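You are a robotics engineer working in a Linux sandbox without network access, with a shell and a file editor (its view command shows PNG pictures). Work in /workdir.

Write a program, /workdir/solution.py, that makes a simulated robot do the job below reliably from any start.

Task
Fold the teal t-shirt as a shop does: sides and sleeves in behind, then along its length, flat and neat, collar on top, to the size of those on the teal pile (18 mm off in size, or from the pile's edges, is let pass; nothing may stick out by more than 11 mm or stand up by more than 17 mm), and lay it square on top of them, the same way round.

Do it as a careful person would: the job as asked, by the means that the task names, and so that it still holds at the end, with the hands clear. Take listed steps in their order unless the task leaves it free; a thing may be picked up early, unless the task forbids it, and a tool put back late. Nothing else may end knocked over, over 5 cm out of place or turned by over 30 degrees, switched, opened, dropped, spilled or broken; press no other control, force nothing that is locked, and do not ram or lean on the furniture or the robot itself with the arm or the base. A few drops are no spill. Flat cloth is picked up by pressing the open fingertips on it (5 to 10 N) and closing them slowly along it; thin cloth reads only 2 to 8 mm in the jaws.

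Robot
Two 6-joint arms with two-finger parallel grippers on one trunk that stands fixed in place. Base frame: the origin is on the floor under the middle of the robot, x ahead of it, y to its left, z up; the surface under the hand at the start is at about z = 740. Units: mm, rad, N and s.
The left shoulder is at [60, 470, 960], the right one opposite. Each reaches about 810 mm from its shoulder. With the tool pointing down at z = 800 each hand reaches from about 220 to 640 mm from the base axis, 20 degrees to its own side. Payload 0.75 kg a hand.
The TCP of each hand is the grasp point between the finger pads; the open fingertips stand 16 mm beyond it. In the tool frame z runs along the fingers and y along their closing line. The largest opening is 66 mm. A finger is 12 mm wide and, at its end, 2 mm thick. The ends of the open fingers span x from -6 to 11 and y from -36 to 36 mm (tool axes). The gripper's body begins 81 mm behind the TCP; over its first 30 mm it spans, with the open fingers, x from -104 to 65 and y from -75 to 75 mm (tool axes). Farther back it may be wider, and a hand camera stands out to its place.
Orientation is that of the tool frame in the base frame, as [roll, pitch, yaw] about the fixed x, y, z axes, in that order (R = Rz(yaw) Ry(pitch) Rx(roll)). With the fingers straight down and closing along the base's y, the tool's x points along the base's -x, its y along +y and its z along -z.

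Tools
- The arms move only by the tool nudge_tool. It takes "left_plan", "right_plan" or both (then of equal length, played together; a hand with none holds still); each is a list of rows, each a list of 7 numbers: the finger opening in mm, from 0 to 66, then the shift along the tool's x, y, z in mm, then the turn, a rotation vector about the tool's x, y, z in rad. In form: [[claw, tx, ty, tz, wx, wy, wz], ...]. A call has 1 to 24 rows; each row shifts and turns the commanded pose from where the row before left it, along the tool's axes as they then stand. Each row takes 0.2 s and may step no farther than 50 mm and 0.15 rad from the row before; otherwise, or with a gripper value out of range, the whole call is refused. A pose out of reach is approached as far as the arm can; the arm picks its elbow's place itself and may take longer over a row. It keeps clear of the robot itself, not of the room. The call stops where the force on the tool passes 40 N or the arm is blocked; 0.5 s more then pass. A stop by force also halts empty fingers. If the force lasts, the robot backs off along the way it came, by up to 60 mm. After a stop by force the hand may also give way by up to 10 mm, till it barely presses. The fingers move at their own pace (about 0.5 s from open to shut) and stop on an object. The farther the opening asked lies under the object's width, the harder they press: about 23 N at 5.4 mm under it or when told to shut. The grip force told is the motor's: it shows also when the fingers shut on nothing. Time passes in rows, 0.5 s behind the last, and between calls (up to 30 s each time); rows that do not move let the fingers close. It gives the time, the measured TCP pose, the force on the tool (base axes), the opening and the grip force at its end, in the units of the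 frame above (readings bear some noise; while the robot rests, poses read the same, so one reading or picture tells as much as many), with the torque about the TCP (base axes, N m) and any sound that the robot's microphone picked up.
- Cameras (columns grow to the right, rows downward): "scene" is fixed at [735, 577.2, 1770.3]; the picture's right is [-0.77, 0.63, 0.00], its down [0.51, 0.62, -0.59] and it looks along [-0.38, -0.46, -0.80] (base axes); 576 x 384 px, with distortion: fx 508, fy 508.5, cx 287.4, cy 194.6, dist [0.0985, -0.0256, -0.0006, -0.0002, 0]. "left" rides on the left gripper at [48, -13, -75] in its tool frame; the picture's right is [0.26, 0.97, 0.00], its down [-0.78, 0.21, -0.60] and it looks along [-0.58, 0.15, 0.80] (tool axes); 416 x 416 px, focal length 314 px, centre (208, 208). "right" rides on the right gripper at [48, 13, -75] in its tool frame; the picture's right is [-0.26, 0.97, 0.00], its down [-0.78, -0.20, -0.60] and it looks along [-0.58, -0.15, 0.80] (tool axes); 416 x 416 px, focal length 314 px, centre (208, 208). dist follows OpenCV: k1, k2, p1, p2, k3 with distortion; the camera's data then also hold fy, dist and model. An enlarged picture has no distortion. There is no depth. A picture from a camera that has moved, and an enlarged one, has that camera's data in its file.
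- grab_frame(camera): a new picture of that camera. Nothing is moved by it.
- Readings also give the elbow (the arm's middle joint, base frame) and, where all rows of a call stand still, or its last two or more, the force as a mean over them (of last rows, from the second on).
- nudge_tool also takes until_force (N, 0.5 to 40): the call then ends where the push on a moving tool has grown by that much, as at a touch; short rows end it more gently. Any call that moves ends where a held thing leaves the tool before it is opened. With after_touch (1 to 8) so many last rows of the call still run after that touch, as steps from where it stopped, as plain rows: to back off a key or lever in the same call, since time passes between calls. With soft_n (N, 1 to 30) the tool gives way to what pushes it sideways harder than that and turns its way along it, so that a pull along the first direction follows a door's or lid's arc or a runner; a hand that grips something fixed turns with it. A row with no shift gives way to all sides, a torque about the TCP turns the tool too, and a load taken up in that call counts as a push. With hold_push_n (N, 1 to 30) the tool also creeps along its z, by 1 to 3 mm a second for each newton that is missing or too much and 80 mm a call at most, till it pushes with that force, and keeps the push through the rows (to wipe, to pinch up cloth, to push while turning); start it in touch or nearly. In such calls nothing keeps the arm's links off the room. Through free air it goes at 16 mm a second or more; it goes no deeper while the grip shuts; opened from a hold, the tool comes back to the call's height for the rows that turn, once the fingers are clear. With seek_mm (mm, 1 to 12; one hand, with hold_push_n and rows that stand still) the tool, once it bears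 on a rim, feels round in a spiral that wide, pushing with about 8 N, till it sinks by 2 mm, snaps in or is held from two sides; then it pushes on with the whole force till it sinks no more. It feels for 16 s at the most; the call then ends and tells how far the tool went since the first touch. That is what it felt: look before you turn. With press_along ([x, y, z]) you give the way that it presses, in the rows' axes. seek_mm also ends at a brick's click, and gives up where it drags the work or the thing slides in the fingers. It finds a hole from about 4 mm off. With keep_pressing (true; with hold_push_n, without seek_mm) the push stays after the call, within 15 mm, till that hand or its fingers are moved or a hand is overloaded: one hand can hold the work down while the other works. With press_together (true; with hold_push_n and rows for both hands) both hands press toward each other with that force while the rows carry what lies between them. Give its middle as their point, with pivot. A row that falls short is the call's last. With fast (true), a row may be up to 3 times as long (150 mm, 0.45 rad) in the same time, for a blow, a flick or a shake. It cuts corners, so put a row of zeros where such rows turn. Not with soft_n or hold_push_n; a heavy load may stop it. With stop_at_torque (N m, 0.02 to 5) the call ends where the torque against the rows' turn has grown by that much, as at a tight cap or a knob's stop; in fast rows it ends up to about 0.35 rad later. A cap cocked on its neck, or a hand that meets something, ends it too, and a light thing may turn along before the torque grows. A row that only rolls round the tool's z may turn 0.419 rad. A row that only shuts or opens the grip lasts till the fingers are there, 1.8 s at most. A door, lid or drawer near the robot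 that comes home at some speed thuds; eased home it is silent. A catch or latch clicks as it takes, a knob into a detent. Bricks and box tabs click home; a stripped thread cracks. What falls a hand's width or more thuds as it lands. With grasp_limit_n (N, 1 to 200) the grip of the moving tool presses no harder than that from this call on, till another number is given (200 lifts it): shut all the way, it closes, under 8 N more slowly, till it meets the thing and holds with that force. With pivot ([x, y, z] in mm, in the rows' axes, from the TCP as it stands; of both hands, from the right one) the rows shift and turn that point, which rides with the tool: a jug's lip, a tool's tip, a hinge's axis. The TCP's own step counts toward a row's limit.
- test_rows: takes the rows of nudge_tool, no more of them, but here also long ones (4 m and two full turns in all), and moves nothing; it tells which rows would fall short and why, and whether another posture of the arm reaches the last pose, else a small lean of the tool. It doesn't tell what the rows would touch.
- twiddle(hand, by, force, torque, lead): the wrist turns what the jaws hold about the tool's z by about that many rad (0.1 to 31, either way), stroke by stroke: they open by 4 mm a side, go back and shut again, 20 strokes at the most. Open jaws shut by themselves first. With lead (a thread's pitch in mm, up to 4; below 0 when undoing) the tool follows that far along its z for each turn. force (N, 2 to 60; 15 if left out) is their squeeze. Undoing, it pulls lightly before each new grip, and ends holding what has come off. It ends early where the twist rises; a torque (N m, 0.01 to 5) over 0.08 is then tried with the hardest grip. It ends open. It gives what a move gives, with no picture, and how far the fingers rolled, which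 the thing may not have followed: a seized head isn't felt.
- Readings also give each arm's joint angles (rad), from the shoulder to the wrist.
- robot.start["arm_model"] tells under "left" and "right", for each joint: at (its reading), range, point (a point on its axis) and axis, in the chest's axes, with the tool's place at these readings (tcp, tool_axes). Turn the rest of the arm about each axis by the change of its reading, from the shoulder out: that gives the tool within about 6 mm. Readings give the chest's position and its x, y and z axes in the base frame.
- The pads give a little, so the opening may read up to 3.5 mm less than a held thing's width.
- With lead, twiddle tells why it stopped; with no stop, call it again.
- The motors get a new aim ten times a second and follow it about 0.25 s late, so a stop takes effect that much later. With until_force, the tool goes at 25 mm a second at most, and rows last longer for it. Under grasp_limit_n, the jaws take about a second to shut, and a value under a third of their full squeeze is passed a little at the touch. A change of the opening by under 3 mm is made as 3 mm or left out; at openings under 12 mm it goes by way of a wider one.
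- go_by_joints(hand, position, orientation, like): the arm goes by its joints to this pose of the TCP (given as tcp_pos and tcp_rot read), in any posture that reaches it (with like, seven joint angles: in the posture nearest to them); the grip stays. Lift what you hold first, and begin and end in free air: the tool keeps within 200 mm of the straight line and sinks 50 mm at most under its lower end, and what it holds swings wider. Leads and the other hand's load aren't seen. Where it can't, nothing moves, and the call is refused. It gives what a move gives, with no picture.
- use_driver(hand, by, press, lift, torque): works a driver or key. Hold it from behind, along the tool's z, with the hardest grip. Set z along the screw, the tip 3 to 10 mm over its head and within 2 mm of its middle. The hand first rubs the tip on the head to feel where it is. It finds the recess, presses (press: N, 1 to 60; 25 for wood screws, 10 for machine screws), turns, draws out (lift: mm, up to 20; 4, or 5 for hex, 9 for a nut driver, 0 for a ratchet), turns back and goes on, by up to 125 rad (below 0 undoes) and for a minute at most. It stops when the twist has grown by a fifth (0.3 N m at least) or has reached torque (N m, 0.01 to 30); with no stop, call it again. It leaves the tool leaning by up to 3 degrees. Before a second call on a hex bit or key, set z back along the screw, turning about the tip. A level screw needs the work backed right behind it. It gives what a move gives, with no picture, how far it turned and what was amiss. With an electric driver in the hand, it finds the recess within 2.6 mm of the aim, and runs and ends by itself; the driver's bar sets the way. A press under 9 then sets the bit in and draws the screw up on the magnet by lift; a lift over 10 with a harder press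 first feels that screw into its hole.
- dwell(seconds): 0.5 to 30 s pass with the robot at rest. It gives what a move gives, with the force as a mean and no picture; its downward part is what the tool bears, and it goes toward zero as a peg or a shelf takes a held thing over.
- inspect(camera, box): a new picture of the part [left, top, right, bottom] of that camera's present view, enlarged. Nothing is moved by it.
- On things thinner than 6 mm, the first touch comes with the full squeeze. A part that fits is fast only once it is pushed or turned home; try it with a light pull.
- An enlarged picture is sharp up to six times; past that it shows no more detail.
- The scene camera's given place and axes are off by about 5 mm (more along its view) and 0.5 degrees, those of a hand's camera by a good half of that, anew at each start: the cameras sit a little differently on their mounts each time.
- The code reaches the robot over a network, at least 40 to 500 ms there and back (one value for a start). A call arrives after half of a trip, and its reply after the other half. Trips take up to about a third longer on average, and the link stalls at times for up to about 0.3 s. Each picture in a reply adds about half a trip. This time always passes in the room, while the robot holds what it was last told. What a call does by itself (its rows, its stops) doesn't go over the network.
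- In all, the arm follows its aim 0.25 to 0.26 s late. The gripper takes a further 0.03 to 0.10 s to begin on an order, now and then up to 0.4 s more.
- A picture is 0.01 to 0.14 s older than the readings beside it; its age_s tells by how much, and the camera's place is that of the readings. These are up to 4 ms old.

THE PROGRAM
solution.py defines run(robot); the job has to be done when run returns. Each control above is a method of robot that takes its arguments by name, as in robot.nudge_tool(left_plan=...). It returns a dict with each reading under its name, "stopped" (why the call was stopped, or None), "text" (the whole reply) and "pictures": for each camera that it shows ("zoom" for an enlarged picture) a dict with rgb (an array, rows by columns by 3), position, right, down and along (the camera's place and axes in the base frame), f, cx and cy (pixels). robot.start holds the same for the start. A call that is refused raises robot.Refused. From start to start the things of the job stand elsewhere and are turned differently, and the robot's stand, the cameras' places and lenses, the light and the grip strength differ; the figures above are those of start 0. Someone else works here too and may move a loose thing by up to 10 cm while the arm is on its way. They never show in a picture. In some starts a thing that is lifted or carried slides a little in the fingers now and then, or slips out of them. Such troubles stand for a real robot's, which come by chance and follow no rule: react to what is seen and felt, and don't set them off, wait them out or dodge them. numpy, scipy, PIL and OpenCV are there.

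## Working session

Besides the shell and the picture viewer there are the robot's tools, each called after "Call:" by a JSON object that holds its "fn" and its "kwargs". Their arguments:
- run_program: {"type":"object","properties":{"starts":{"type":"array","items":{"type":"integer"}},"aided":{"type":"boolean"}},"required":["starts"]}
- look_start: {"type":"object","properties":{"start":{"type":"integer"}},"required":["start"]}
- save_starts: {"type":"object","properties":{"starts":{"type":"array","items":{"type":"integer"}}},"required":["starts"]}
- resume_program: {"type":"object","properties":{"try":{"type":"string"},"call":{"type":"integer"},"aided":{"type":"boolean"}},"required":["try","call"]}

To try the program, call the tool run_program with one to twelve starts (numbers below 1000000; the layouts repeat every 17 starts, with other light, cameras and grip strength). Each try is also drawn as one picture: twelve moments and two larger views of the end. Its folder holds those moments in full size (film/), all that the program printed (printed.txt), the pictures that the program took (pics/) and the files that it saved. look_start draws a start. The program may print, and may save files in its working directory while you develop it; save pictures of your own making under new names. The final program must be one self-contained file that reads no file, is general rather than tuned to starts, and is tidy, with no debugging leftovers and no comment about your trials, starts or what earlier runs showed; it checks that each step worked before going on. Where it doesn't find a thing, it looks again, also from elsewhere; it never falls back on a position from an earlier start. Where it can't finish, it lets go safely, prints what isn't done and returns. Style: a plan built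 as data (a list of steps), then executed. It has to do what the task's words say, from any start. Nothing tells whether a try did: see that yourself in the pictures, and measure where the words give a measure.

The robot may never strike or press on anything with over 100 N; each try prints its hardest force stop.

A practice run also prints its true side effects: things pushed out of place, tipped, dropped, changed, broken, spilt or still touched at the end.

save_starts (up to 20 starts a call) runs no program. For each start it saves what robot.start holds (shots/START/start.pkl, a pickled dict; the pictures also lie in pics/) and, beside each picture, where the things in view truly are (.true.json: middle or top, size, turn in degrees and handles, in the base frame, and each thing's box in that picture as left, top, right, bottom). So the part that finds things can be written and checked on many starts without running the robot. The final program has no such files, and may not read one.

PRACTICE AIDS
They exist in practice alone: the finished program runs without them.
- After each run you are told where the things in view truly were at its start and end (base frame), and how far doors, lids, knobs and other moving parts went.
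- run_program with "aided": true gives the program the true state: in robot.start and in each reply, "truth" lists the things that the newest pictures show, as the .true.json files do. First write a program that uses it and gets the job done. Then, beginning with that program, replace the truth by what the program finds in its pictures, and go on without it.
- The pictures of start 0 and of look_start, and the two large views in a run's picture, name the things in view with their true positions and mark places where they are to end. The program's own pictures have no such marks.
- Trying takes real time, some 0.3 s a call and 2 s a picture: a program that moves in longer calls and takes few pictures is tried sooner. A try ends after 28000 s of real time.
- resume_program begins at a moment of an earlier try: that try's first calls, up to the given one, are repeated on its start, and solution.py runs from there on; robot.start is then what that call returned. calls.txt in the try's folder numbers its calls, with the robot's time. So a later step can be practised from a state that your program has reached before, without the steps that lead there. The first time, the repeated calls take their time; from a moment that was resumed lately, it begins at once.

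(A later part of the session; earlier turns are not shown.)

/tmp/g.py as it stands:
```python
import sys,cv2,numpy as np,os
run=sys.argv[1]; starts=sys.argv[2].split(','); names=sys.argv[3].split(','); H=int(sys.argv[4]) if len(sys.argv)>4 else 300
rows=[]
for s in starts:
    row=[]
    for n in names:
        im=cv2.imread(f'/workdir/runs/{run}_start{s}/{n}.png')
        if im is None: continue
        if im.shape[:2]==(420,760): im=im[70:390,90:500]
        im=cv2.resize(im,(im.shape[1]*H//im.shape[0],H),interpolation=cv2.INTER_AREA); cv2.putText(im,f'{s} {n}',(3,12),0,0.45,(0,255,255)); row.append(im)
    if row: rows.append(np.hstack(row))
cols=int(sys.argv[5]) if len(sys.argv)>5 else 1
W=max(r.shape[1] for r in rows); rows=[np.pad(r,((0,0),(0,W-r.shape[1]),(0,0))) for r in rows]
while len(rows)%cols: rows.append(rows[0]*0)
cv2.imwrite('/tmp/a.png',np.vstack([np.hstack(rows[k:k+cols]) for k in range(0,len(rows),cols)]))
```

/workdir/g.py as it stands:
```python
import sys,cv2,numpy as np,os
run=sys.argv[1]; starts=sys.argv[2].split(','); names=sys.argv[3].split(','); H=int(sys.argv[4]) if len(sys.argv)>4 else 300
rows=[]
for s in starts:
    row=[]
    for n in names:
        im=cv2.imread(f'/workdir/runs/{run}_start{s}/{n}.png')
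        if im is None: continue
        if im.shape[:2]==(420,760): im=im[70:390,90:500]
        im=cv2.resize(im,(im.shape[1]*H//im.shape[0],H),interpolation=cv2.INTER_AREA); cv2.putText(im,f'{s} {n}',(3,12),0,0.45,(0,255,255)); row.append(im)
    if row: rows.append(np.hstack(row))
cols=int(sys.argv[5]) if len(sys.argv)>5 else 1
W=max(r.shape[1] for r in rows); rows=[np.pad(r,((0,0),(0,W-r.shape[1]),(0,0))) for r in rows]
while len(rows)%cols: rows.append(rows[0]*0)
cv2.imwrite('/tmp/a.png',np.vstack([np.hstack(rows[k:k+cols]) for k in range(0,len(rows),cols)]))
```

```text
truly, at the start (base frame, mm): teal t-shirt middle [352.0, -45.0, 766.0], its own corners (two of the hem, then the upper outer ends) [[296.0, -65.0, 746.0], [325.0, -20.0, 742.0], [360.0, -79.0, 741.0], [358.0, 101.0, 747.0]], the middle of its top edge [394.0, -9.0, 742.0], 21% lying open; blue card box right back ear middle [432.0, 261.0, 741.0], turned to 0.0 degrees (shut 90.0, open 0.0); blue card box right side middle [333.0, 261.0, 741.0], turned to 0.0 degrees (shut 90.0, open 0.0); blue card box right lid wing middle [529.0, 271.0, 741.0], turned to 0.0 degrees (shut 90.0, open 0.0); blue card box back wall middle [432.0, 380.0, 741.0], turned to -0.0 degrees (shut 90.0, open 0.0); blue card box middle [333.0, 380.0, 741.0], turned -90.0 degrees; blue card box lid middle [526.0, 380.0, 741.0], turned to 0.0 degrees (shut 90.0, open 0.0); blue card box lid flap middle [616.0, 380.0, 741.0], turned to 0.0 degrees (shut 90.0, open 0.0); box leaflet middle [747.0, 380.0, 873.0], turned -90.0 degrees
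truly, at the end (base frame, mm): teal t-shirt middle [330.0, -590.0, 779.0], its own corners (two of the hem, then the upper outer ends) [[293.0, -448.0, 767.0], [378.0, -504.0, 774.0], [365.0, -636.0, 783.0], [287.0, -541.0, 746.0]], the middle of its top edge [427.0, -595.0, 783.0], 30% lying open; blue card box right lid wing middle [529.0, 271.0, 741.0], turned to 0.0 degrees (shut 90.0, open 0.0); blue card box lid middle [526.0, 380.0, 741.0], turned to 0.0 degrees (shut 90.0, open 0.0); folded teal t-shirt middle [391.0, -682.0, 771.0], turned -60.0 degrees; folded teal t-shirt middle [390.0, -670.0, 750.0], turned -65.0 degrees
truly, parts that move: blue card box right back ear turns from 90 (shut) to 0 (open) degrees: 0 at the start, 0 to 0 on the way, 0 at the end; blue card box right side turns from 90 (shut) to 0 (open) degrees: 0 at the start, 0 to 0 on the way, 0 at the end; blue card box right lid wing turns from 90 (shut) to 0 (open) degrees: 0 at the start, 0 to 0 on the way, 0 at the end; blue card box back wall turns from 90 (shut) to 0 (open) degrees: -0 at the start, -0 to -0 on the way, -0 at the end; blue card box lid turns from 90 (shut) to 0 (open) degrees: 0 at the start, 0 to 0 on the way, 0 at the end; blue card box lid flap turns from 90 (shut) to 0 (open) degrees: 0 at the start, 0 to 0 on the way, 0 at the end; blue card box right front ear turns from 90 (shut) to 0 (open) degrees: -0 at the start, -0 to -0 on the way, -0 at the end; blue card box front wall turns from 90 (shut) to 0 (open) degrees: -0 at the start, -0 to -0 on the way, -0 at the end

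start 5: the program ran to its end; ended at 294 s after 146 calls; force stops 0; side effects: none; picture: runs/013_start5/film.png
truly, at the start (base frame, mm): teal t-shirt middle [439.0, -117.0, 766.0], its own corners (two of the hem, then the upper outer ends) [[381.0, -133.0, 746.0], [413.0, -90.0, 742.0], [444.0, -152.0, 741.0], [457.0, 28.0, 747.0]], the middle of its top edge [484.0, -85.0, 742.0], 20% lying open; blue card box right side middle [383.0, 211.0, 741.0], turned to 0.0 degrees (shut 90.0, open 0.0); blue card box right front ear middle [281.0, 211.0, 741.0], turned to -0.0 degrees (shut 90.0, open 0.0); blue card box right back ear middle [482.0, 211.0, 741.0], turned to 0.0 degrees (shut 90.0, open 0.0); blue card box middle [383.0, 330.0, 741.0], turned -90.0 degrees; blue card box front wall middle [284.0, 330.0, 741.0], turned to -0.0 degrees (shut 90.0, open 0.0); blue card box wall top middle [258.0, 330.0, 741.0], turned to -0.0 degrees (shut 90.0, open 0.0); blue card box inner wall middle [233.0, 330.0, 741.0], turned to 0.0 degrees (shut 90.0, open 0.0); blue card box right lid wing middle [579.0, 221.0, 741.0], turned to 0.0 degrees (shut 90.0, open 0.0); blue card box back wall middle [482.0, 330.0, 741.0], turned to -0.0 degrees (shut 90.0, open 0.0)
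truly, at the end (base frame, mm): teal t-shirt middle [446.0, -617.0, 780.0], its own corners (two of the hem, then the upper outer ends) [[572.0, -629.0, 778.0], [482.0, -697.0, 787.0], [316.0, -758.0, 786.0], [479.0, -572.0, 767.0]], the middle of its top edge [541.0, -642.0, 817.0], 34% lying open; blue card box right front ear middle [281.0, 211.0, 741.0], turned to -0.0 degrees (shut 90.0, open 0.0); blue card box right side middle [383.0, 211.0, 741.0], turned to -0.0 degrees (shut 90.0, open 0.0); blue card box front wall middle [284.0, 330.0, 741.0], turned to -0.0 degrees (shut 90.0, open 0.0); blue card box right back ear middle [482.0, 211.0, 741.0], turned to 0.0 degrees (shut 90.0, open 0.0); blue card box middle [383.0, 330.0, 741.0], turned -90.0 degrees; blue card box wall top middle [258.0, 330.0, 741.0], turned to 0.0 degrees (shut 90.0, open 0.0); blue card box inner wall middle [233.0, 330.0, 741.0], turned to 0.0 degrees (shut 90.0, open 0.0); blue card box back wall middle [482.0, 330.0, 741.0], turned to -0.0 degrees (shut 90.0, open 0.0); blue card box right lid wing middle [579.0, 221.0, 741.0], turned to 0.0 degrees (shut 90.0, open 0.0); blue card box left front ear middle [281.0, 449.0, 741.0], turned to -0.0 degrees (shut 90.0, open 0.0); blue card box left side middle [383.0, 449.0, 741.0], turned to -0.0 degrees (shut 90.0, open 0.0); blue card box lid middle [576.0, 330.0, 741.0], turned to 0.0 degrees (shut 90.0, open 0.0); blue card box left back ear middle [482.0, 449.0, 741.0], turned to 0.0 degrees (shut 90.0, open 0.0); folded teal t-shirt middle [423.0, -674.0, 771.0], turned -103.0 degrees; memory stick pack middle [370.0, 535.0, 748.0], turned -6.0 degrees
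truly, parts that move: blue card box right side turns from 90 (shut) to 0 (open) degrees: 0 at the start, 0 to 0 on the way, -0 at the end; blue card box right front ear turns from 90 (shut) to 0 (open) degrees: -0 at the start, -0 to -0 on the way, -0 at the end; blue card box right back ear turns from 90 (shut) to 0 (open) degrees: 0 at the start, 0 to 0 on the way, 0 at the end; blue card box front wall turns from 90 (shut) to 0 (open) degrees: -0 at the start, -0 to -0 on the way, -0 at the end; blue card box wall top turns from 90 (shut) to 0 (open) degrees: -0 at the start, -0 to -0 on the way, 0 at the end; blue card box inner wall turns from 90 (shut) to 0 (open) degrees: 0 at the start, 0 to 0 on the way, 0 at the end; blue card box right lid wing turns from 90 (shut) to 0 (open) degrees: 0 at the start, 0 to 0 on the way, 0 at the end; blue card box back wall turns from 90 (shut) to 0 (open) degrees: -0 at the start, -0 to -0 on the way, -0 at the end

start 6: the program ran to its end; ended at 139 s after 59 calls; force stops 0; side effects: merch tee is still touched; picture: runs/013_start6/film.png
truly, at the start (base frame, mm): teal t-shirt middle [393.0, -25.0, 766.0], its own corners (two of the hem, then the upper outer ends) [[346.0, -60.0, 746.0], [360.0, -8.0, 742.0], [411.0, -55.0, 741.0], [357.0, 117.0, 747.0]], the middle of its top edge [423.0, 22.0, 742.0], 20% lying open; blue card box right front ear middle [282.0, 211.0, 741.0], turned to -0.0 degrees (shut 90.0, open 0.0); blue card box right side middle [383.0, 211.0, 741.0], turned to 0.0 degrees (shut 90.0, open 0.0); blue card box right back ear middle [482.0, 211.0, 741.0], turned to 0.0 degrees (shut 90.0, open 0.0); blue card box front wall middle [284.0, 330.0, 741.0],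 turned to -0.0 degrees (shut 90.0, open 0.0); blue card box wall top middle [258.0, 330.0, 741.0], turned to -0.0 degrees (shut 90.0, open 0.0); blue card box inner wall middle [233.0, 330.0, 741.0], turned to 0.0 degrees (shut 90.0, open 0.0); blue card box middle [383.0, 330.0, 741.0], turned -90.0 degrees; blue card box back wall middle [483.0, 330.0, 741.0], turned to -0.0 degrees (shut 90.0, open 0.0)
truly, at the end (base frame, mm): teal t-shirt middle [242.0, 118.0, 906.0], its own corners (two of the hem, then the upper outer ends) [[199.0, 127.0, 1129.0], [209.0, 75.0, 954.0], [174.0, 12.0, 743.0], [281.0, 208.0, 774.0]], the middle of its top edge [209.0, 88.0, 742.0], 10% lying open
truly, parts that move: blue card box right front ear turns from 90 (shut) to 0 (open) degrees: -0 at the start, -0 to -0 on the way, -0 at the end; blue card box right side turns from 90 (shut) to 0 (open) degrees: 0 at the start, 0 to 0 on the way, -0 at the end; blue card box right back ear turns from 90 (shut) to 0 (open) degrees: 0 at the start, 0 to 0 on the way, 0 at the end; blue card box front wall turns from 90 (shut) to 0 (open) degrees: -0 at the start, -0 to -0 on the way, -0 at the end; blue card box wall top turns from 90 (shut) to 0 (open) degrees: -0 at the start, -0 to -0 on the way, 0 at the end; blue card box inner wall turns from 90 (shut) to 0 (open) degrees: 0 at the start, 0 to 0 on the way, 0 at the end; blue card box back wall turns from 90 (shut) to 0 (open) degrees: -0 at the start, -0 to -0 on the way, -0 at the end; blue card box left side turns from 90 (shut) to 0 (open) degrees: 0 at the start, 0 to 0 on the way, 0 at the end
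trouble stopped in row 3 (right hand): the held thing left the tool; the commanded pose is now the measured one

start 7: the program ran to its end; ended at 308 s after 138 calls; force stops 0; side effects: merch tee is still touched; picture: runs/013_start7/film.png
truly, at the start (base frame, mm): teal t-shirt middle [523.0, 88.0, 766.0], its own corners (two of the hem, then the upper outer ends) [[463.0, 86.0, 746.0], [504.0, 120.0, 742.0], [520.0, 53.0, 741.0], [573.0, 225.0, 747.0]], the middle of its top edge [574.0, 110.0, 742.0], 20% lying open; blue card box right front ear middle [332.0, 411.0, 741.0], turned to -0.0 degrees (shut 90.0, open 0.0); blue card box right side middle [433.0, 411.0, 741.0], turned to 0.0 degrees (shut 90.0, open 0.0); blue card box right back ear middle [532.0, 411.0, 741.0], turned to 0.0 degrees (shut 90.0, open 0.0); folded teal t-shirt middle [401.0, -412.0, 771.0], turned -104.0 degrees; blue card box front wall middle [334.0, 530.0, 741.0], turned to -0.0 degrees (shut 90.0, open 0.0); blue card box wall top middle [308.0, 530.0, 741.0], turned to -0.0 degrees (shut 90.0, open 0.0); blue card box inner wall middle [283.0, 530.0, 741.0], turned to 0.0 degrees (shut 90.0, open 0.0); folded teal t-shirt middle [411.0, -414.0, 750.0], turned -107.0 degrees; blue card box middle [433.0, 530.0, 741.0], turned -90.0 degrees
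truly, at the end (base frame, mm): teal t-shirt middle [597.0, 0.0, 755.0], its own corners (two of the hem, then the upper outer ends) [[665.0, 47.0, 749.0], [679.0, -94.0, 779.0], [526.0, -105.0, 771.0], [656.0, 26.0, 754.0]], the middle of its top edge [646.0, -30.0, 771.0], 30% lying open; folded teal t-shirt middle [411.0, -414.0, 750.0], turned -107.0 degrees; folded teal t-shirt middle [401.0, -412.0, 771.0], turned -104.0 degrees; blue card box right front ear middle [332.0, 411.0, 741.0], turned to -0.0 degrees (shut 90.0, open 0.0); blue card box right side middle [433.0, 411.0, 741.0], turned to 0.0 degrees (shut 90.0, open 0.0); blue card box right back ear middle [532.0, 411.0, 741.0], turned to 0.0 degrees (shut 90.0, open 0.0)
truly, parts that move: blue card box right front ear turns from 90 (shut) to 0 (open) degrees: -0 at the start, -0 to -0 on the way, -0 at the end; blue card box right side turns from 90 (shut) to 0 (open) degrees: 0 at the start, 0 to 0 on the way, 0 at the end; blue card box right back ear turns from 90 (shut) to 0 (open) degrees: 0 at the start, 0 to 0 on the way, 0 at the end; blue card box front wall turns from 90 (shut) to 0 (open) degrees: -0 at the start, -0 to -0 on the way, -0 at the end; blue card box wall top turns from 90 (shut) to 0 (open) degrees: -0 at the start, -0 to -0 on the way, -0 at the end; blue card box inner wall turns from 90 (shut) to 0 (open) degrees: 0 at the start, 0 to 0 on the way, 0 at the end; blue card box back wall turns from 90 (shut) to 0 (open) degrees: -0 at the start, -0 to -0 on the way, -0 at the end; blue card box right lid wing turns from 90 (shut) to 0 (open) degrees: 0 at the start, 0 to 0 on the way, 0 at the end
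trouble stopped in row 5 (right hand): the held thing left the tool; the commanded pose is now the measured one

start 9: the program ran to its end; ended at 308 s after 136 calls; force stops 0; side effects: merch tee is still touched; picture: runs/013_start9/film.png
truly, at the start (base frame, mm): teal t-shirt middle [423.0, 118.0, 766.0], its own corners (two of the hem, then the upper outer ends) [[365.0, 104.0, 746.0], [399.0, 146.0, 742.0], [428.0, 83.0, 741.0], [446.0, 262.0, 747.0]], the middle of its top edge [469.0, 149.0, 742.0], 20% lying open; blue card box right front ear middle [331.0, 361.0, 741.0], turned to -0.0 degrees (shut 90.0, open 0.0); blue card box right side middle [433.0, 361.0, 741.0], turned to 0.0 degrees (shut 90.0, open 0.0); blue card box right back ear middle [532.0, 361.0, 741.0], turned to 0.0 degrees (shut 90.0, open 0.0); blue card box front wall middle [334.0, 480.0, 741.0], turned to -0.0 degrees (shut 90.0, open 0.0); blue card box wall top middle [308.0, 480.0, 741.0], turned to -0.0 degrees (shut 90.0, open 0.0); blue card box middle [433.0, 480.0, 741.0], turned -90.0 degrees; blue card box inner wall middle [283.0, 480.0, 741.0], turned to 0.0 degrees (shut 90.0, open 0.0); blue card box right lid wing middle [629.0, 371.0, 741.0], turned to 0.0 degrees (shut 90.0, open 0.0); blue card box back wall middle [532.0, 480.0, 741.0], turned to -0.0 degrees (shut 90.0, open 0.0)
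truly, at the end (base frame, mm): teal t-shirt middle [586.0, 0.0, 755.0], its own corners (two of the hem, then the upper outer ends) [[687.0, 77.0, 745.0], [616.0, -77.0, 760.0], [576.0, -65.0, 760.0], [610.0, 128.0, 754.0]], the middle of its top edge [610.0, 28.0, 771.0], 27% lying open; blue card box right front ear middle [331.0, 361.0, 741.0], turned to -0.0 degrees (shut 90.0, open 0.0); blue card box right side middle [433.0, 361.0, 741.0], turned to 0.0 degrees (shut 90.0, open 0.0); blue card box right back ear middle [532.0, 361.0, 741.0], turned to 0.0 degrees (shut 90.0, open 0.0); blue card box front wall middle [334.0, 480.0, 741.0], turned to -0.0 degrees (shut 90.0, open 0.0); blue card box wall top middle [308.0, 480.0, 741.0], turned to -0.0 degrees (shut 90.0, open 0.0); blue card box inner wall middle [283.0, 480.0, 741.0], turned to 0.0 degrees (shut 90.0, open 0.0); folded teal t-shirt middle [518.0, -530.0, 750.0], turned -97.0 degrees; blue card box middle [433.0, 480.0, 741.0], turned -90.0 degrees; folded teal t-shirt middle [509.0, -528.0, 771.0], turned -95.0 degrees
truly, parts that move: blue card box right front ear turns from 90 (shut) to 0 (open) degrees: -0 at the start, -0 to -0 on the way, -0 at the end; blue card box right side turns from 90 (shut) to 0 (open) degrees: 0 at the start, 0 to 0 on the way, 0 at the end; blue card box right back ear turns from 90 (shut) to 0 (open) degrees: 0 at the start, 0 to 0 on the way, 0 at the end; blue card box front wall turns from 90 (shut) to 0 (open) degrees: -0 at the start, -0 to -0 on the way, -0 at the end; blue card box wall top turns from 90 (shut) to 0 (open) degrees: -0 at the start, -0 to -0 on the way, -0 at the end; blue card box inner wall turns from 90 (shut) to 0 (open) degrees: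 0 at the start, 0 to 0 on the way, 0 at the end; blue card box right lid wing turns from 90 (shut) to 0 (open) degrees: 0 at the start, 0 to 0 on the way, 0 at the end; blue card box back wall turns from 90 (shut) to 0 (open) degrees: -0 at the start, -0 to -0 on the way, -0 at the end
trouble stopped in row 5 (right hand): the held thing left the tool; the commanded pose is now the measured one

start 11: the program ran to its end; ended at 283 s after 146 calls; force stops 0; side effects: none; picture: runs/013_start11/film.png
truly, at the start (base frame, mm): teal t-shirt middle [432.0, 64.0, 766.0], its own corners (two of the hem, then the upper outer ends) [[372.0, 61.0, 746.0], [413.0, 96.0, 742.0], [429.0, 29.0, 741.0], [481.0, 201.0, 747.0]], the middle of its top edge [482.0, 86.0, 742.0], 20% lying open; blue card box right front ear middle [332.0, 361.0, 741.0], turned to -0.0 degrees (shut 90.0, open 0.0); blue card box right side middle [433.0, 361.0, 741.0], turned to 0.0 degrees (shut 90.0, open 0.0); blue card box right back ear middle [532.0, 361.0, 741.0], turned to 0.0 degrees (shut 90.0, open 0.0)
truly, at the end (base frame, mm): teal t-shirt middle [496.0, -230.0, 765.0], its own corners (two of the hem, then the upper outer ends) [[595.0, -7.0, 777.0], [653.0, -269.0, 761.0], [385.0, -473.0, 789.0], [470.0, -73.0, 751.0]], the middle of its top edge [514.0, -291.0, 796.0], 47% lying open; blue card box right front ear middle [332.0, 361.0, 741.0], turned to -0.0 degrees (shut 90.0, open 0.0); blue card box right side middle [433.0, 361.0, 741.0], turned to 0.0 degrees (shut 90.0, open 0.0); blue card box right back ear middle [532.0, 361.0, 741.0], turned to 0.0 degrees (shut 90.0, open 0.0); blue card box front wall middle [334.0, 480.0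, 741.0], turned to -0.0 degrees (shut 90.0, open 0.0); blue card box wall top middle [308.0, 480.0, 741.0], turned to -0.0 degrees (shut 90.0, open 0.0); blue card box inner wall middle [283.0, 480.0, 741.0], turned to 0.0 degrees (shut 90.0, open 0.0); folded teal t-shirt middle [449.0, -387.0, 771.0], turned -114.0 degrees; blue card box middle [433.0, 480.0, 741.0], turned -90.0 degrees; folded teal t-shirt middle [459.0, -383.0, 750.0], turned -116.0 degrees
truly, parts that move: blue card box right front ear turns from 90 (shut) to 0 (open) degrees: -0 at the start, -0 to -0 on the way, -0 at the end; blue card box right side turns from 90 (shut) to 0 (open) degrees: 0 at the start, 0 to 0 on the way, 0 at the end; blue card box right back ear turns from 90 (shut) to 0 (open) degrees: 0 at the start, 0 to 0 on the way, 0 at the end; blue card box front wall turns from 90 (shut) to 0 (open) degrees: -0 at the start, -0 to -0 on the way, -0 at the end; blue card box inner wall turns from 90 (shut) to 0 (open) degrees: 0 at the start, 0 to 0 on the way, 0 at the end; blue card box back wall turns from 90 (shut) to 0 (open) degrees: -0 at the start, -0 to -0 on the way, -0 at the end; blue card box right lid wing turns from 90 (shut) to 0 (open) degrees: 0 at the start, 0 to 0 on the way, 0 at the end; blue card box left front ear turns from 90 (shut) to 0 (open) degrees: -0 at the start, -0 to -0 on the way, -0 at the end

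start 13: the program ran to its end; ended at 296 s after 157 calls; force stops 0; side effects: merch pile was pushed out of place; picture: runs/013_start13/film.png
truly, at the start (base frame, mm): teal t-shirt middle [475.0, 42.0, 766.0], its own corners (two of the hem, then the upper outer ends) [[434.0, -2.0, 746.0], [439.0, 52.0, 742.0], [497.0, 15.0, 741.0], [414.0, 174.0, 747.0]], the middle of its top edge [495.0, 93.0, 742.0], 20% lying open; blue card box right front ear middle [282.0, 311.0, 741.0], turned to -0.0 degrees (shut 90.0, open 0.0); blue card box right side middle [383.0, 311.0, 741.0], turned to 0.0 degrees (shut 90.0, open 0.0); blue card box right back ear middle [482.0, 311.0, 741.0], turned to 0.0 degrees (shut 90.0, open 0.0); blue card box front wall middle [284.0, 430.0, 741.0], turned to -0.0 degrees (shut 90.0, open 0.0); blue card box middle [383.0, 430.0, 741.0], turned -90.0 degrees; blue card box wall top middle [258.0, 430.0, 741.0], turned to -0.0 degrees (shut 90.0, open 0.0); blue card box inner wall middle [233.0, 430.0, 741.0], turned to 0.0 degrees (shut 90.0, open 0.0); blue card box right lid wing middle [579.0, 321.0, 741.0], turned to 0.0 degrees (shut 90.0, open 0.0); blue card box back wall middle [483.0, 430.0, 741.0], turned to -0.0 degrees (shut 90.0, open 0.0)
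truly, at the end (base frame, mm): teal t-shirt middle [428.0, -533.0, 775.0], its own corners (two of the hem, then the upper outer ends) [[487.0, -465.0, 759.0], [459.0, -651.0, 802.0], [363.0, -576.0, 815.0], [485.0, -496.0, 758.0]], the middle of its top edge [447.0, -548.0, 773.0], 27% lying open; blue card box right front ear middle [282.0, 311.0, 741.0], turned to -0.0 degrees (shut 90.0, open 0.0); blue card box right side middle [383.0, 311.0, 741.0], turned to -0.0 degrees (shut 90.0, open 0.0); blue card box front wall middle [284.0, 430.0, 741.0], turned to -0.0 degrees (shut 90.0, open 0.0); blue card box middle [383.0, 430.0, 741.0], turned -90.0 degrees; blue card box wall top middle [258.0, 430.0, 741.0], turned to 0.0 degrees (shut 90.0, open 0.0); blue card box inner wall middle [233.0, 430.0, 741.0], turned to 0.0 degrees (shut 90.0, open 0.0); folded teal t-shirt middle [341.0, -678.0, 771.0], turned -136.0 degrees; folded teal t-shirt middle [443.0, -616.0, 750.0], turned -124.0 degrees
truly, parts that move: blue card box right front ear turns from 90 (shut) to 0 (open) degrees: -0 at the start, -0 to -0 on the way, -0 at the end; blue card box right side turns from 90 (shut) to 0 (open) degrees: 0 at the start, 0 to 0 on the way, -0 at the end; blue card box right back ear turns from 90 (shut) to 0 (open) degrees: 0 at the start, 0 to 0 on the way, 0 at the end; blue card box front wall turns from 90 (shut) to 0 (open) degrees: -0 at the start, -0 to -0 on the way, -0 at the end; blue card box wall top turns from 90 (shut) to 0 (open) degrees: -0 at the start, -0 to -0 on the way, 0 at the end; blue card box inner wall turns from 90 (shut) to 0 (open) degrees: 0 at the start, 0 to 0 on the way, 0 at the end; blue card box right lid wing turns from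 90 (shut) to 0 (open) degrees: 0 at the start, 0 to 0 on the way, 0 at the end; blue card box back wall turns from 90 (shut) to 0 (open) degrees: -0 at the start, -0 to -0 on the way, -0 at the end

start 15: the program ran to its end; ended at 278 s after 124 calls; force stops 0; side effects: merch tee is still touched; picture: runs/013_start15/film.png
truly, at the start (base frame, mm): teal t-shirt middle [490.0, -160.0, 766.0], its own corners (two of the hem, then the upper outer ends) [[438.0, -190.0, 746.0], [458.0, -140.0, 742.0], [504.0, -192.0, 741.0], [470.0, -16.0, 747.0]], the middle of its top edge [525.0, -117.0, 742.0], 21% lying open; blue card box right front ear middle [332.0, 161.0, 741.0], turned to -0.0 degrees (shut 90.0, open 0.0); blue card box right side middle [433.0, 161.0, 741.0], turned to 0.0 degrees (shut 90.0, open 0.0); blue card box right back ear middle [532.0, 161.0, 741.0], turned to 0.0 degrees (shut 90.0, open 0.0); blue card box front wall middle [334.0, 280.0, 741.0], turned to -0.0 degrees (shut 90.0, open 0.0); blue card box wall top middle [308.0, 280.0, 741.0], turned to -0.0 degrees (shut 90.0, open 0.0); blue card box inner wall middle [283.0, 280.0, 741.0], turned to 0.0 degrees (shut 90.0, open 0.0); blue card box middle [433.0, 280.0, 741.0], turned -90.0 degrees; blue card box back wall middle [533.0, 280.0, 741.0], turned to -0.0 degrees (shut 90.0, open 0.0); blue card box right lid wing middle [629.0, 171.0, 741.0], turned to 0.0 degrees (shut 90.0, open 0.0)
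truly, at the end (base frame, mm): teal t-shirt middle [608.0, -35.0, 761.0], its own corners (two of the hem, then the upper outer ends) [[722.0, 28.0, 755.0], [676.0, -96.0, 748.0], [583.0, -135.0, 749.0], [610.0, 105.0, 741.0]], the middle of its top edge [638.0, -19.0, 791.0], 31% lying open; blue card box right lid wing middle [629.0, 171.0, 741.0], turned to 0.0 degrees (shut 90.0, open 0.0); blue card box right back ear middle [532.0, 161.0, 741.0], turned to 0.0 degrees (shut 90.0, open 0.0); blue card box lid middle [627.0, 280.0, 741.0], turned to 0.0 degrees (shut 90.0, open 0.0); blue card box lid flap middle [716.0, 280.0, 741.0], turned to 0.0 degrees (shut 90.0, open 0.0); blue card box right side middle [433.0, 161.0, 741.0], turned to -0.0 degrees (shut 90.0, open 0.0); blue card box back wall middle [533.0, 280.0, 741.0], turned to -0.0 degrees (shut 90.0, open 0.0); box leaflet middle [847.0, 280.0, 873.0], turned -90.0 degrees; blue card box middle [433.0, 280.0, 741.0], turned -90.0 degrees; blue card box left lid wing middle [629.0, 389.0, 741.0], turned to 0.0 degrees (shut 90.0, open 0.0); blue card box right front ear middle [332.0, 161.0, 741.0], turned to -0.0 degrees (shut 90.0, open 0.0); blue card box left back ear middle [532.0, 399.0, 741.0], turned to 0.0 degrees (shut 90.0, open 0.0); blue card box front wall middle [334.0, 280.0, 741.0], turned to -0.0 degrees (shut 90.0, open 0.0); blue card box left side middle [433.0, 399.0, 741.0], turned to 0.0 degrees (shut 90.0, open 0.0); blue card box wall top middle [308.0, 280.0, 741.0], turned to 0.0 degrees (shut 90.0, open 0.0)
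truly, parts that move: blue card box right front ear turns from 90 (shut) to 0 (open) degrees: -0 at the start, -0 to -0 on the way, -0 at the end; blue card box right side turns from 90 (shut) to 0 (open) degrees: 0 at the start, 0 to 0 on the way, -0 at the end; blue card box right back ear turns from 90 (shut) to 0 (open) degrees: 0 at the start, 0 to 0 on the way, 0 at the end; blue card box front wall turns from 90 (shut) to 0 (open) degrees: -0 at the start, -0 to -0 on the way, -0 at the end; blue card box wall top turns from 90 (shut) to 0 (open) degrees: -0 at the start, -0 to -0 on the way, 0 at the end; blue card box inner wall turns from 90 (shut) to 0 (open) degrees: 0 at the start, 0 to 0 on the way, 0 at the end; blue card box back wall turns from 90 (shut) to 0 (open) degrees: -0 at the start, -0 to -0 on the way, -0 at the end; blue card box right lid wing turns from 90 (shut) to 0 (open) degrees: 0 at the start, 0 to 0 on the way, 0 at the end
trouble a hand fell short of its aim

start 16: the program ran to its end; ended at 310 s after 146 calls; force stops 0; side effects: none; picture: runs/013_start16/film.png
truly, at the start (base frame, mm): teal t-shirt middle [544.0, 92.0, 766.0], its own corners (two of the hem, then the upper outer ends) [[484.0, 89.0, 746.0], [525.0, 124.0, 742.0], [542.0, 57.0, 741.0], [592.0, 230.0, 747.0]], the middle of its top edge [594.0, 114.0, 742.0], 20% lying open; blue card box right front ear middle [332.0, 361.0, 741.0], turned to -0.0 degrees (shut 90.0, open 0.0); blue card box right side middle [433.0, 361.0, 741.0], turned to 0.0 degrees (shut 90.0, open 0.0); blue card box right back ear middle [532.0, 361.0, 741.0], turned to 0.0 degrees (shut 90.0, open 0.0); blue card box front wall middle [334.0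, 480.0, 741.0], turned to -0.0 degrees (shut 90.0, open 0.0); blue card box wall top middle [308.0, 480.0, 741.0], turned to -0.0 degrees (shut 90.0, open 0.0); blue card box inner wall middle [283.0, 480.0, 741.0], turned to 0.0 degrees (shut 90.0, open 0.0); blue card box middle [433.0, 480.0, 741.0], turned -90.0 degrees
truly, at the end (base frame, mm): teal t-shirt middle [464.0, -481.0, 783.0], its own corners (two of the hem, then the upper outer ends) [[487.0, -336.0, 749.0], [592.0, -555.0, 813.0], [474.0, -529.0, 787.0], [353.0, -403.0, 778.0]], the middle of its top edge [582.0, -426.0, 791.0], 34% lying open; blue card box right front ear middle [332.0, 361.0, 741.0], turned to -0.0 degrees (shut 90.0, open 0.0); blue card box right side middle [433.0, 361.0, 741.0], turned to 0.0 degrees (shut 90.0, open 0.0); blue card box front wall middle [334.0, 480.0, 741.0], turned to -0.0 degrees (shut 90.0, open 0.0); blue card box wall top middle [308.0, 480.0, 741.0], turned to -0.0 degrees (shut 90.0, open 0.0); blue card box inner wall middle [283.0, 480.0, 741.0], turned to 0.0 degrees (shut 90.0, open 0.0); folded teal t-shirt middle [495.0, -508.0, 771.0], turned -59.0 degrees; blue card box middle [433.0, 480.0, 741.0], turned -90.0 degrees; folded teal t-shirt middle [500.0, -499.0, 750.0], turned -62.0 degrees
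truly, parts that move: blue card box right front ear turns from 90 (shut) to 0 (open) degrees: -0 at the start, -0 to -0 on the way, -0 at the end; blue card box right side turns from 90 (shut) to 0 (open) degrees: 0 at the start, 0 to 0 on the way, 0 at the end; blue card box right back ear turns from 90 (shut) to 0 (open) degrees: 0 at the start, 0 to 0 on the way, 0 at the end; blue card box front wall turns from 90 (shut) to 0 (open) degrees: -0 at the start, -0 to -0 on the way, -0 at the end; blue card box wall top turns from 90 (shut) to 0 (open) degrees: -0 at the start, -0 to -0 on the way, -0 at the end; blue card box inner wall turns from 90 (shut) to 0 (open) degrees: 0 at the start, 0 to 0 on the way, 0 at the end; blue card box back wall turns from 90 (shut) to 0 (open) degrees: -0 at the start, -0 to -0 on the way, -0 at the end; blue card box right lid wing turns from 90 (shut) to 0 (open) degrees: 0 at the start, 0 to 0 on the way, 0 at the end
```

```bash
cd /workdir; python3 g.py 013 0,1,3,4,5,7 m4,m5,f0a,f0,f1,g0 270; cp /tmp/a.png /tmp/b.png;  python3 g.py 013 9,11,13,15,16,6 m4,m5,f0a,f0,f1,g0 270
```

```text
[ WARN:0@0.321] global loadsave.cpp:275 findDecoder imread_('/workdir/runs/013_start15/g0.png'): can't open/read file: check file path/integrity
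[ WARN:0@0.395] global loadsave.cpp:275 findDecoder imread_('/workdir/runs/013_start6/m5.png'): can't open/read file: check file path/integrity
[ WARN:0@0.395] global loadsave.cpp:275 findDecoder imread_('/workdir/runs/013_start6/f0a.png'): can't open/read file: check file path/integrity
[ WARN:0@0.395] global loadsave.cpp:275 findDecoder imread_('/workdir/runs/013_start6/f0.png'): can't open/read file: check file path/integrity
[ WARN:0@0.395] global loadsave.cpp:275 findDecoder imread_('/workdir/runs/013_start6/f1.png'): can't open/read file: check file path/integrity
[ WARN:0@0.395] global loadsave.cpp:275 findDecoder imread_('/workdir/runs/013_start6/g0.png'): can't open/read file: check file path/integrity
```

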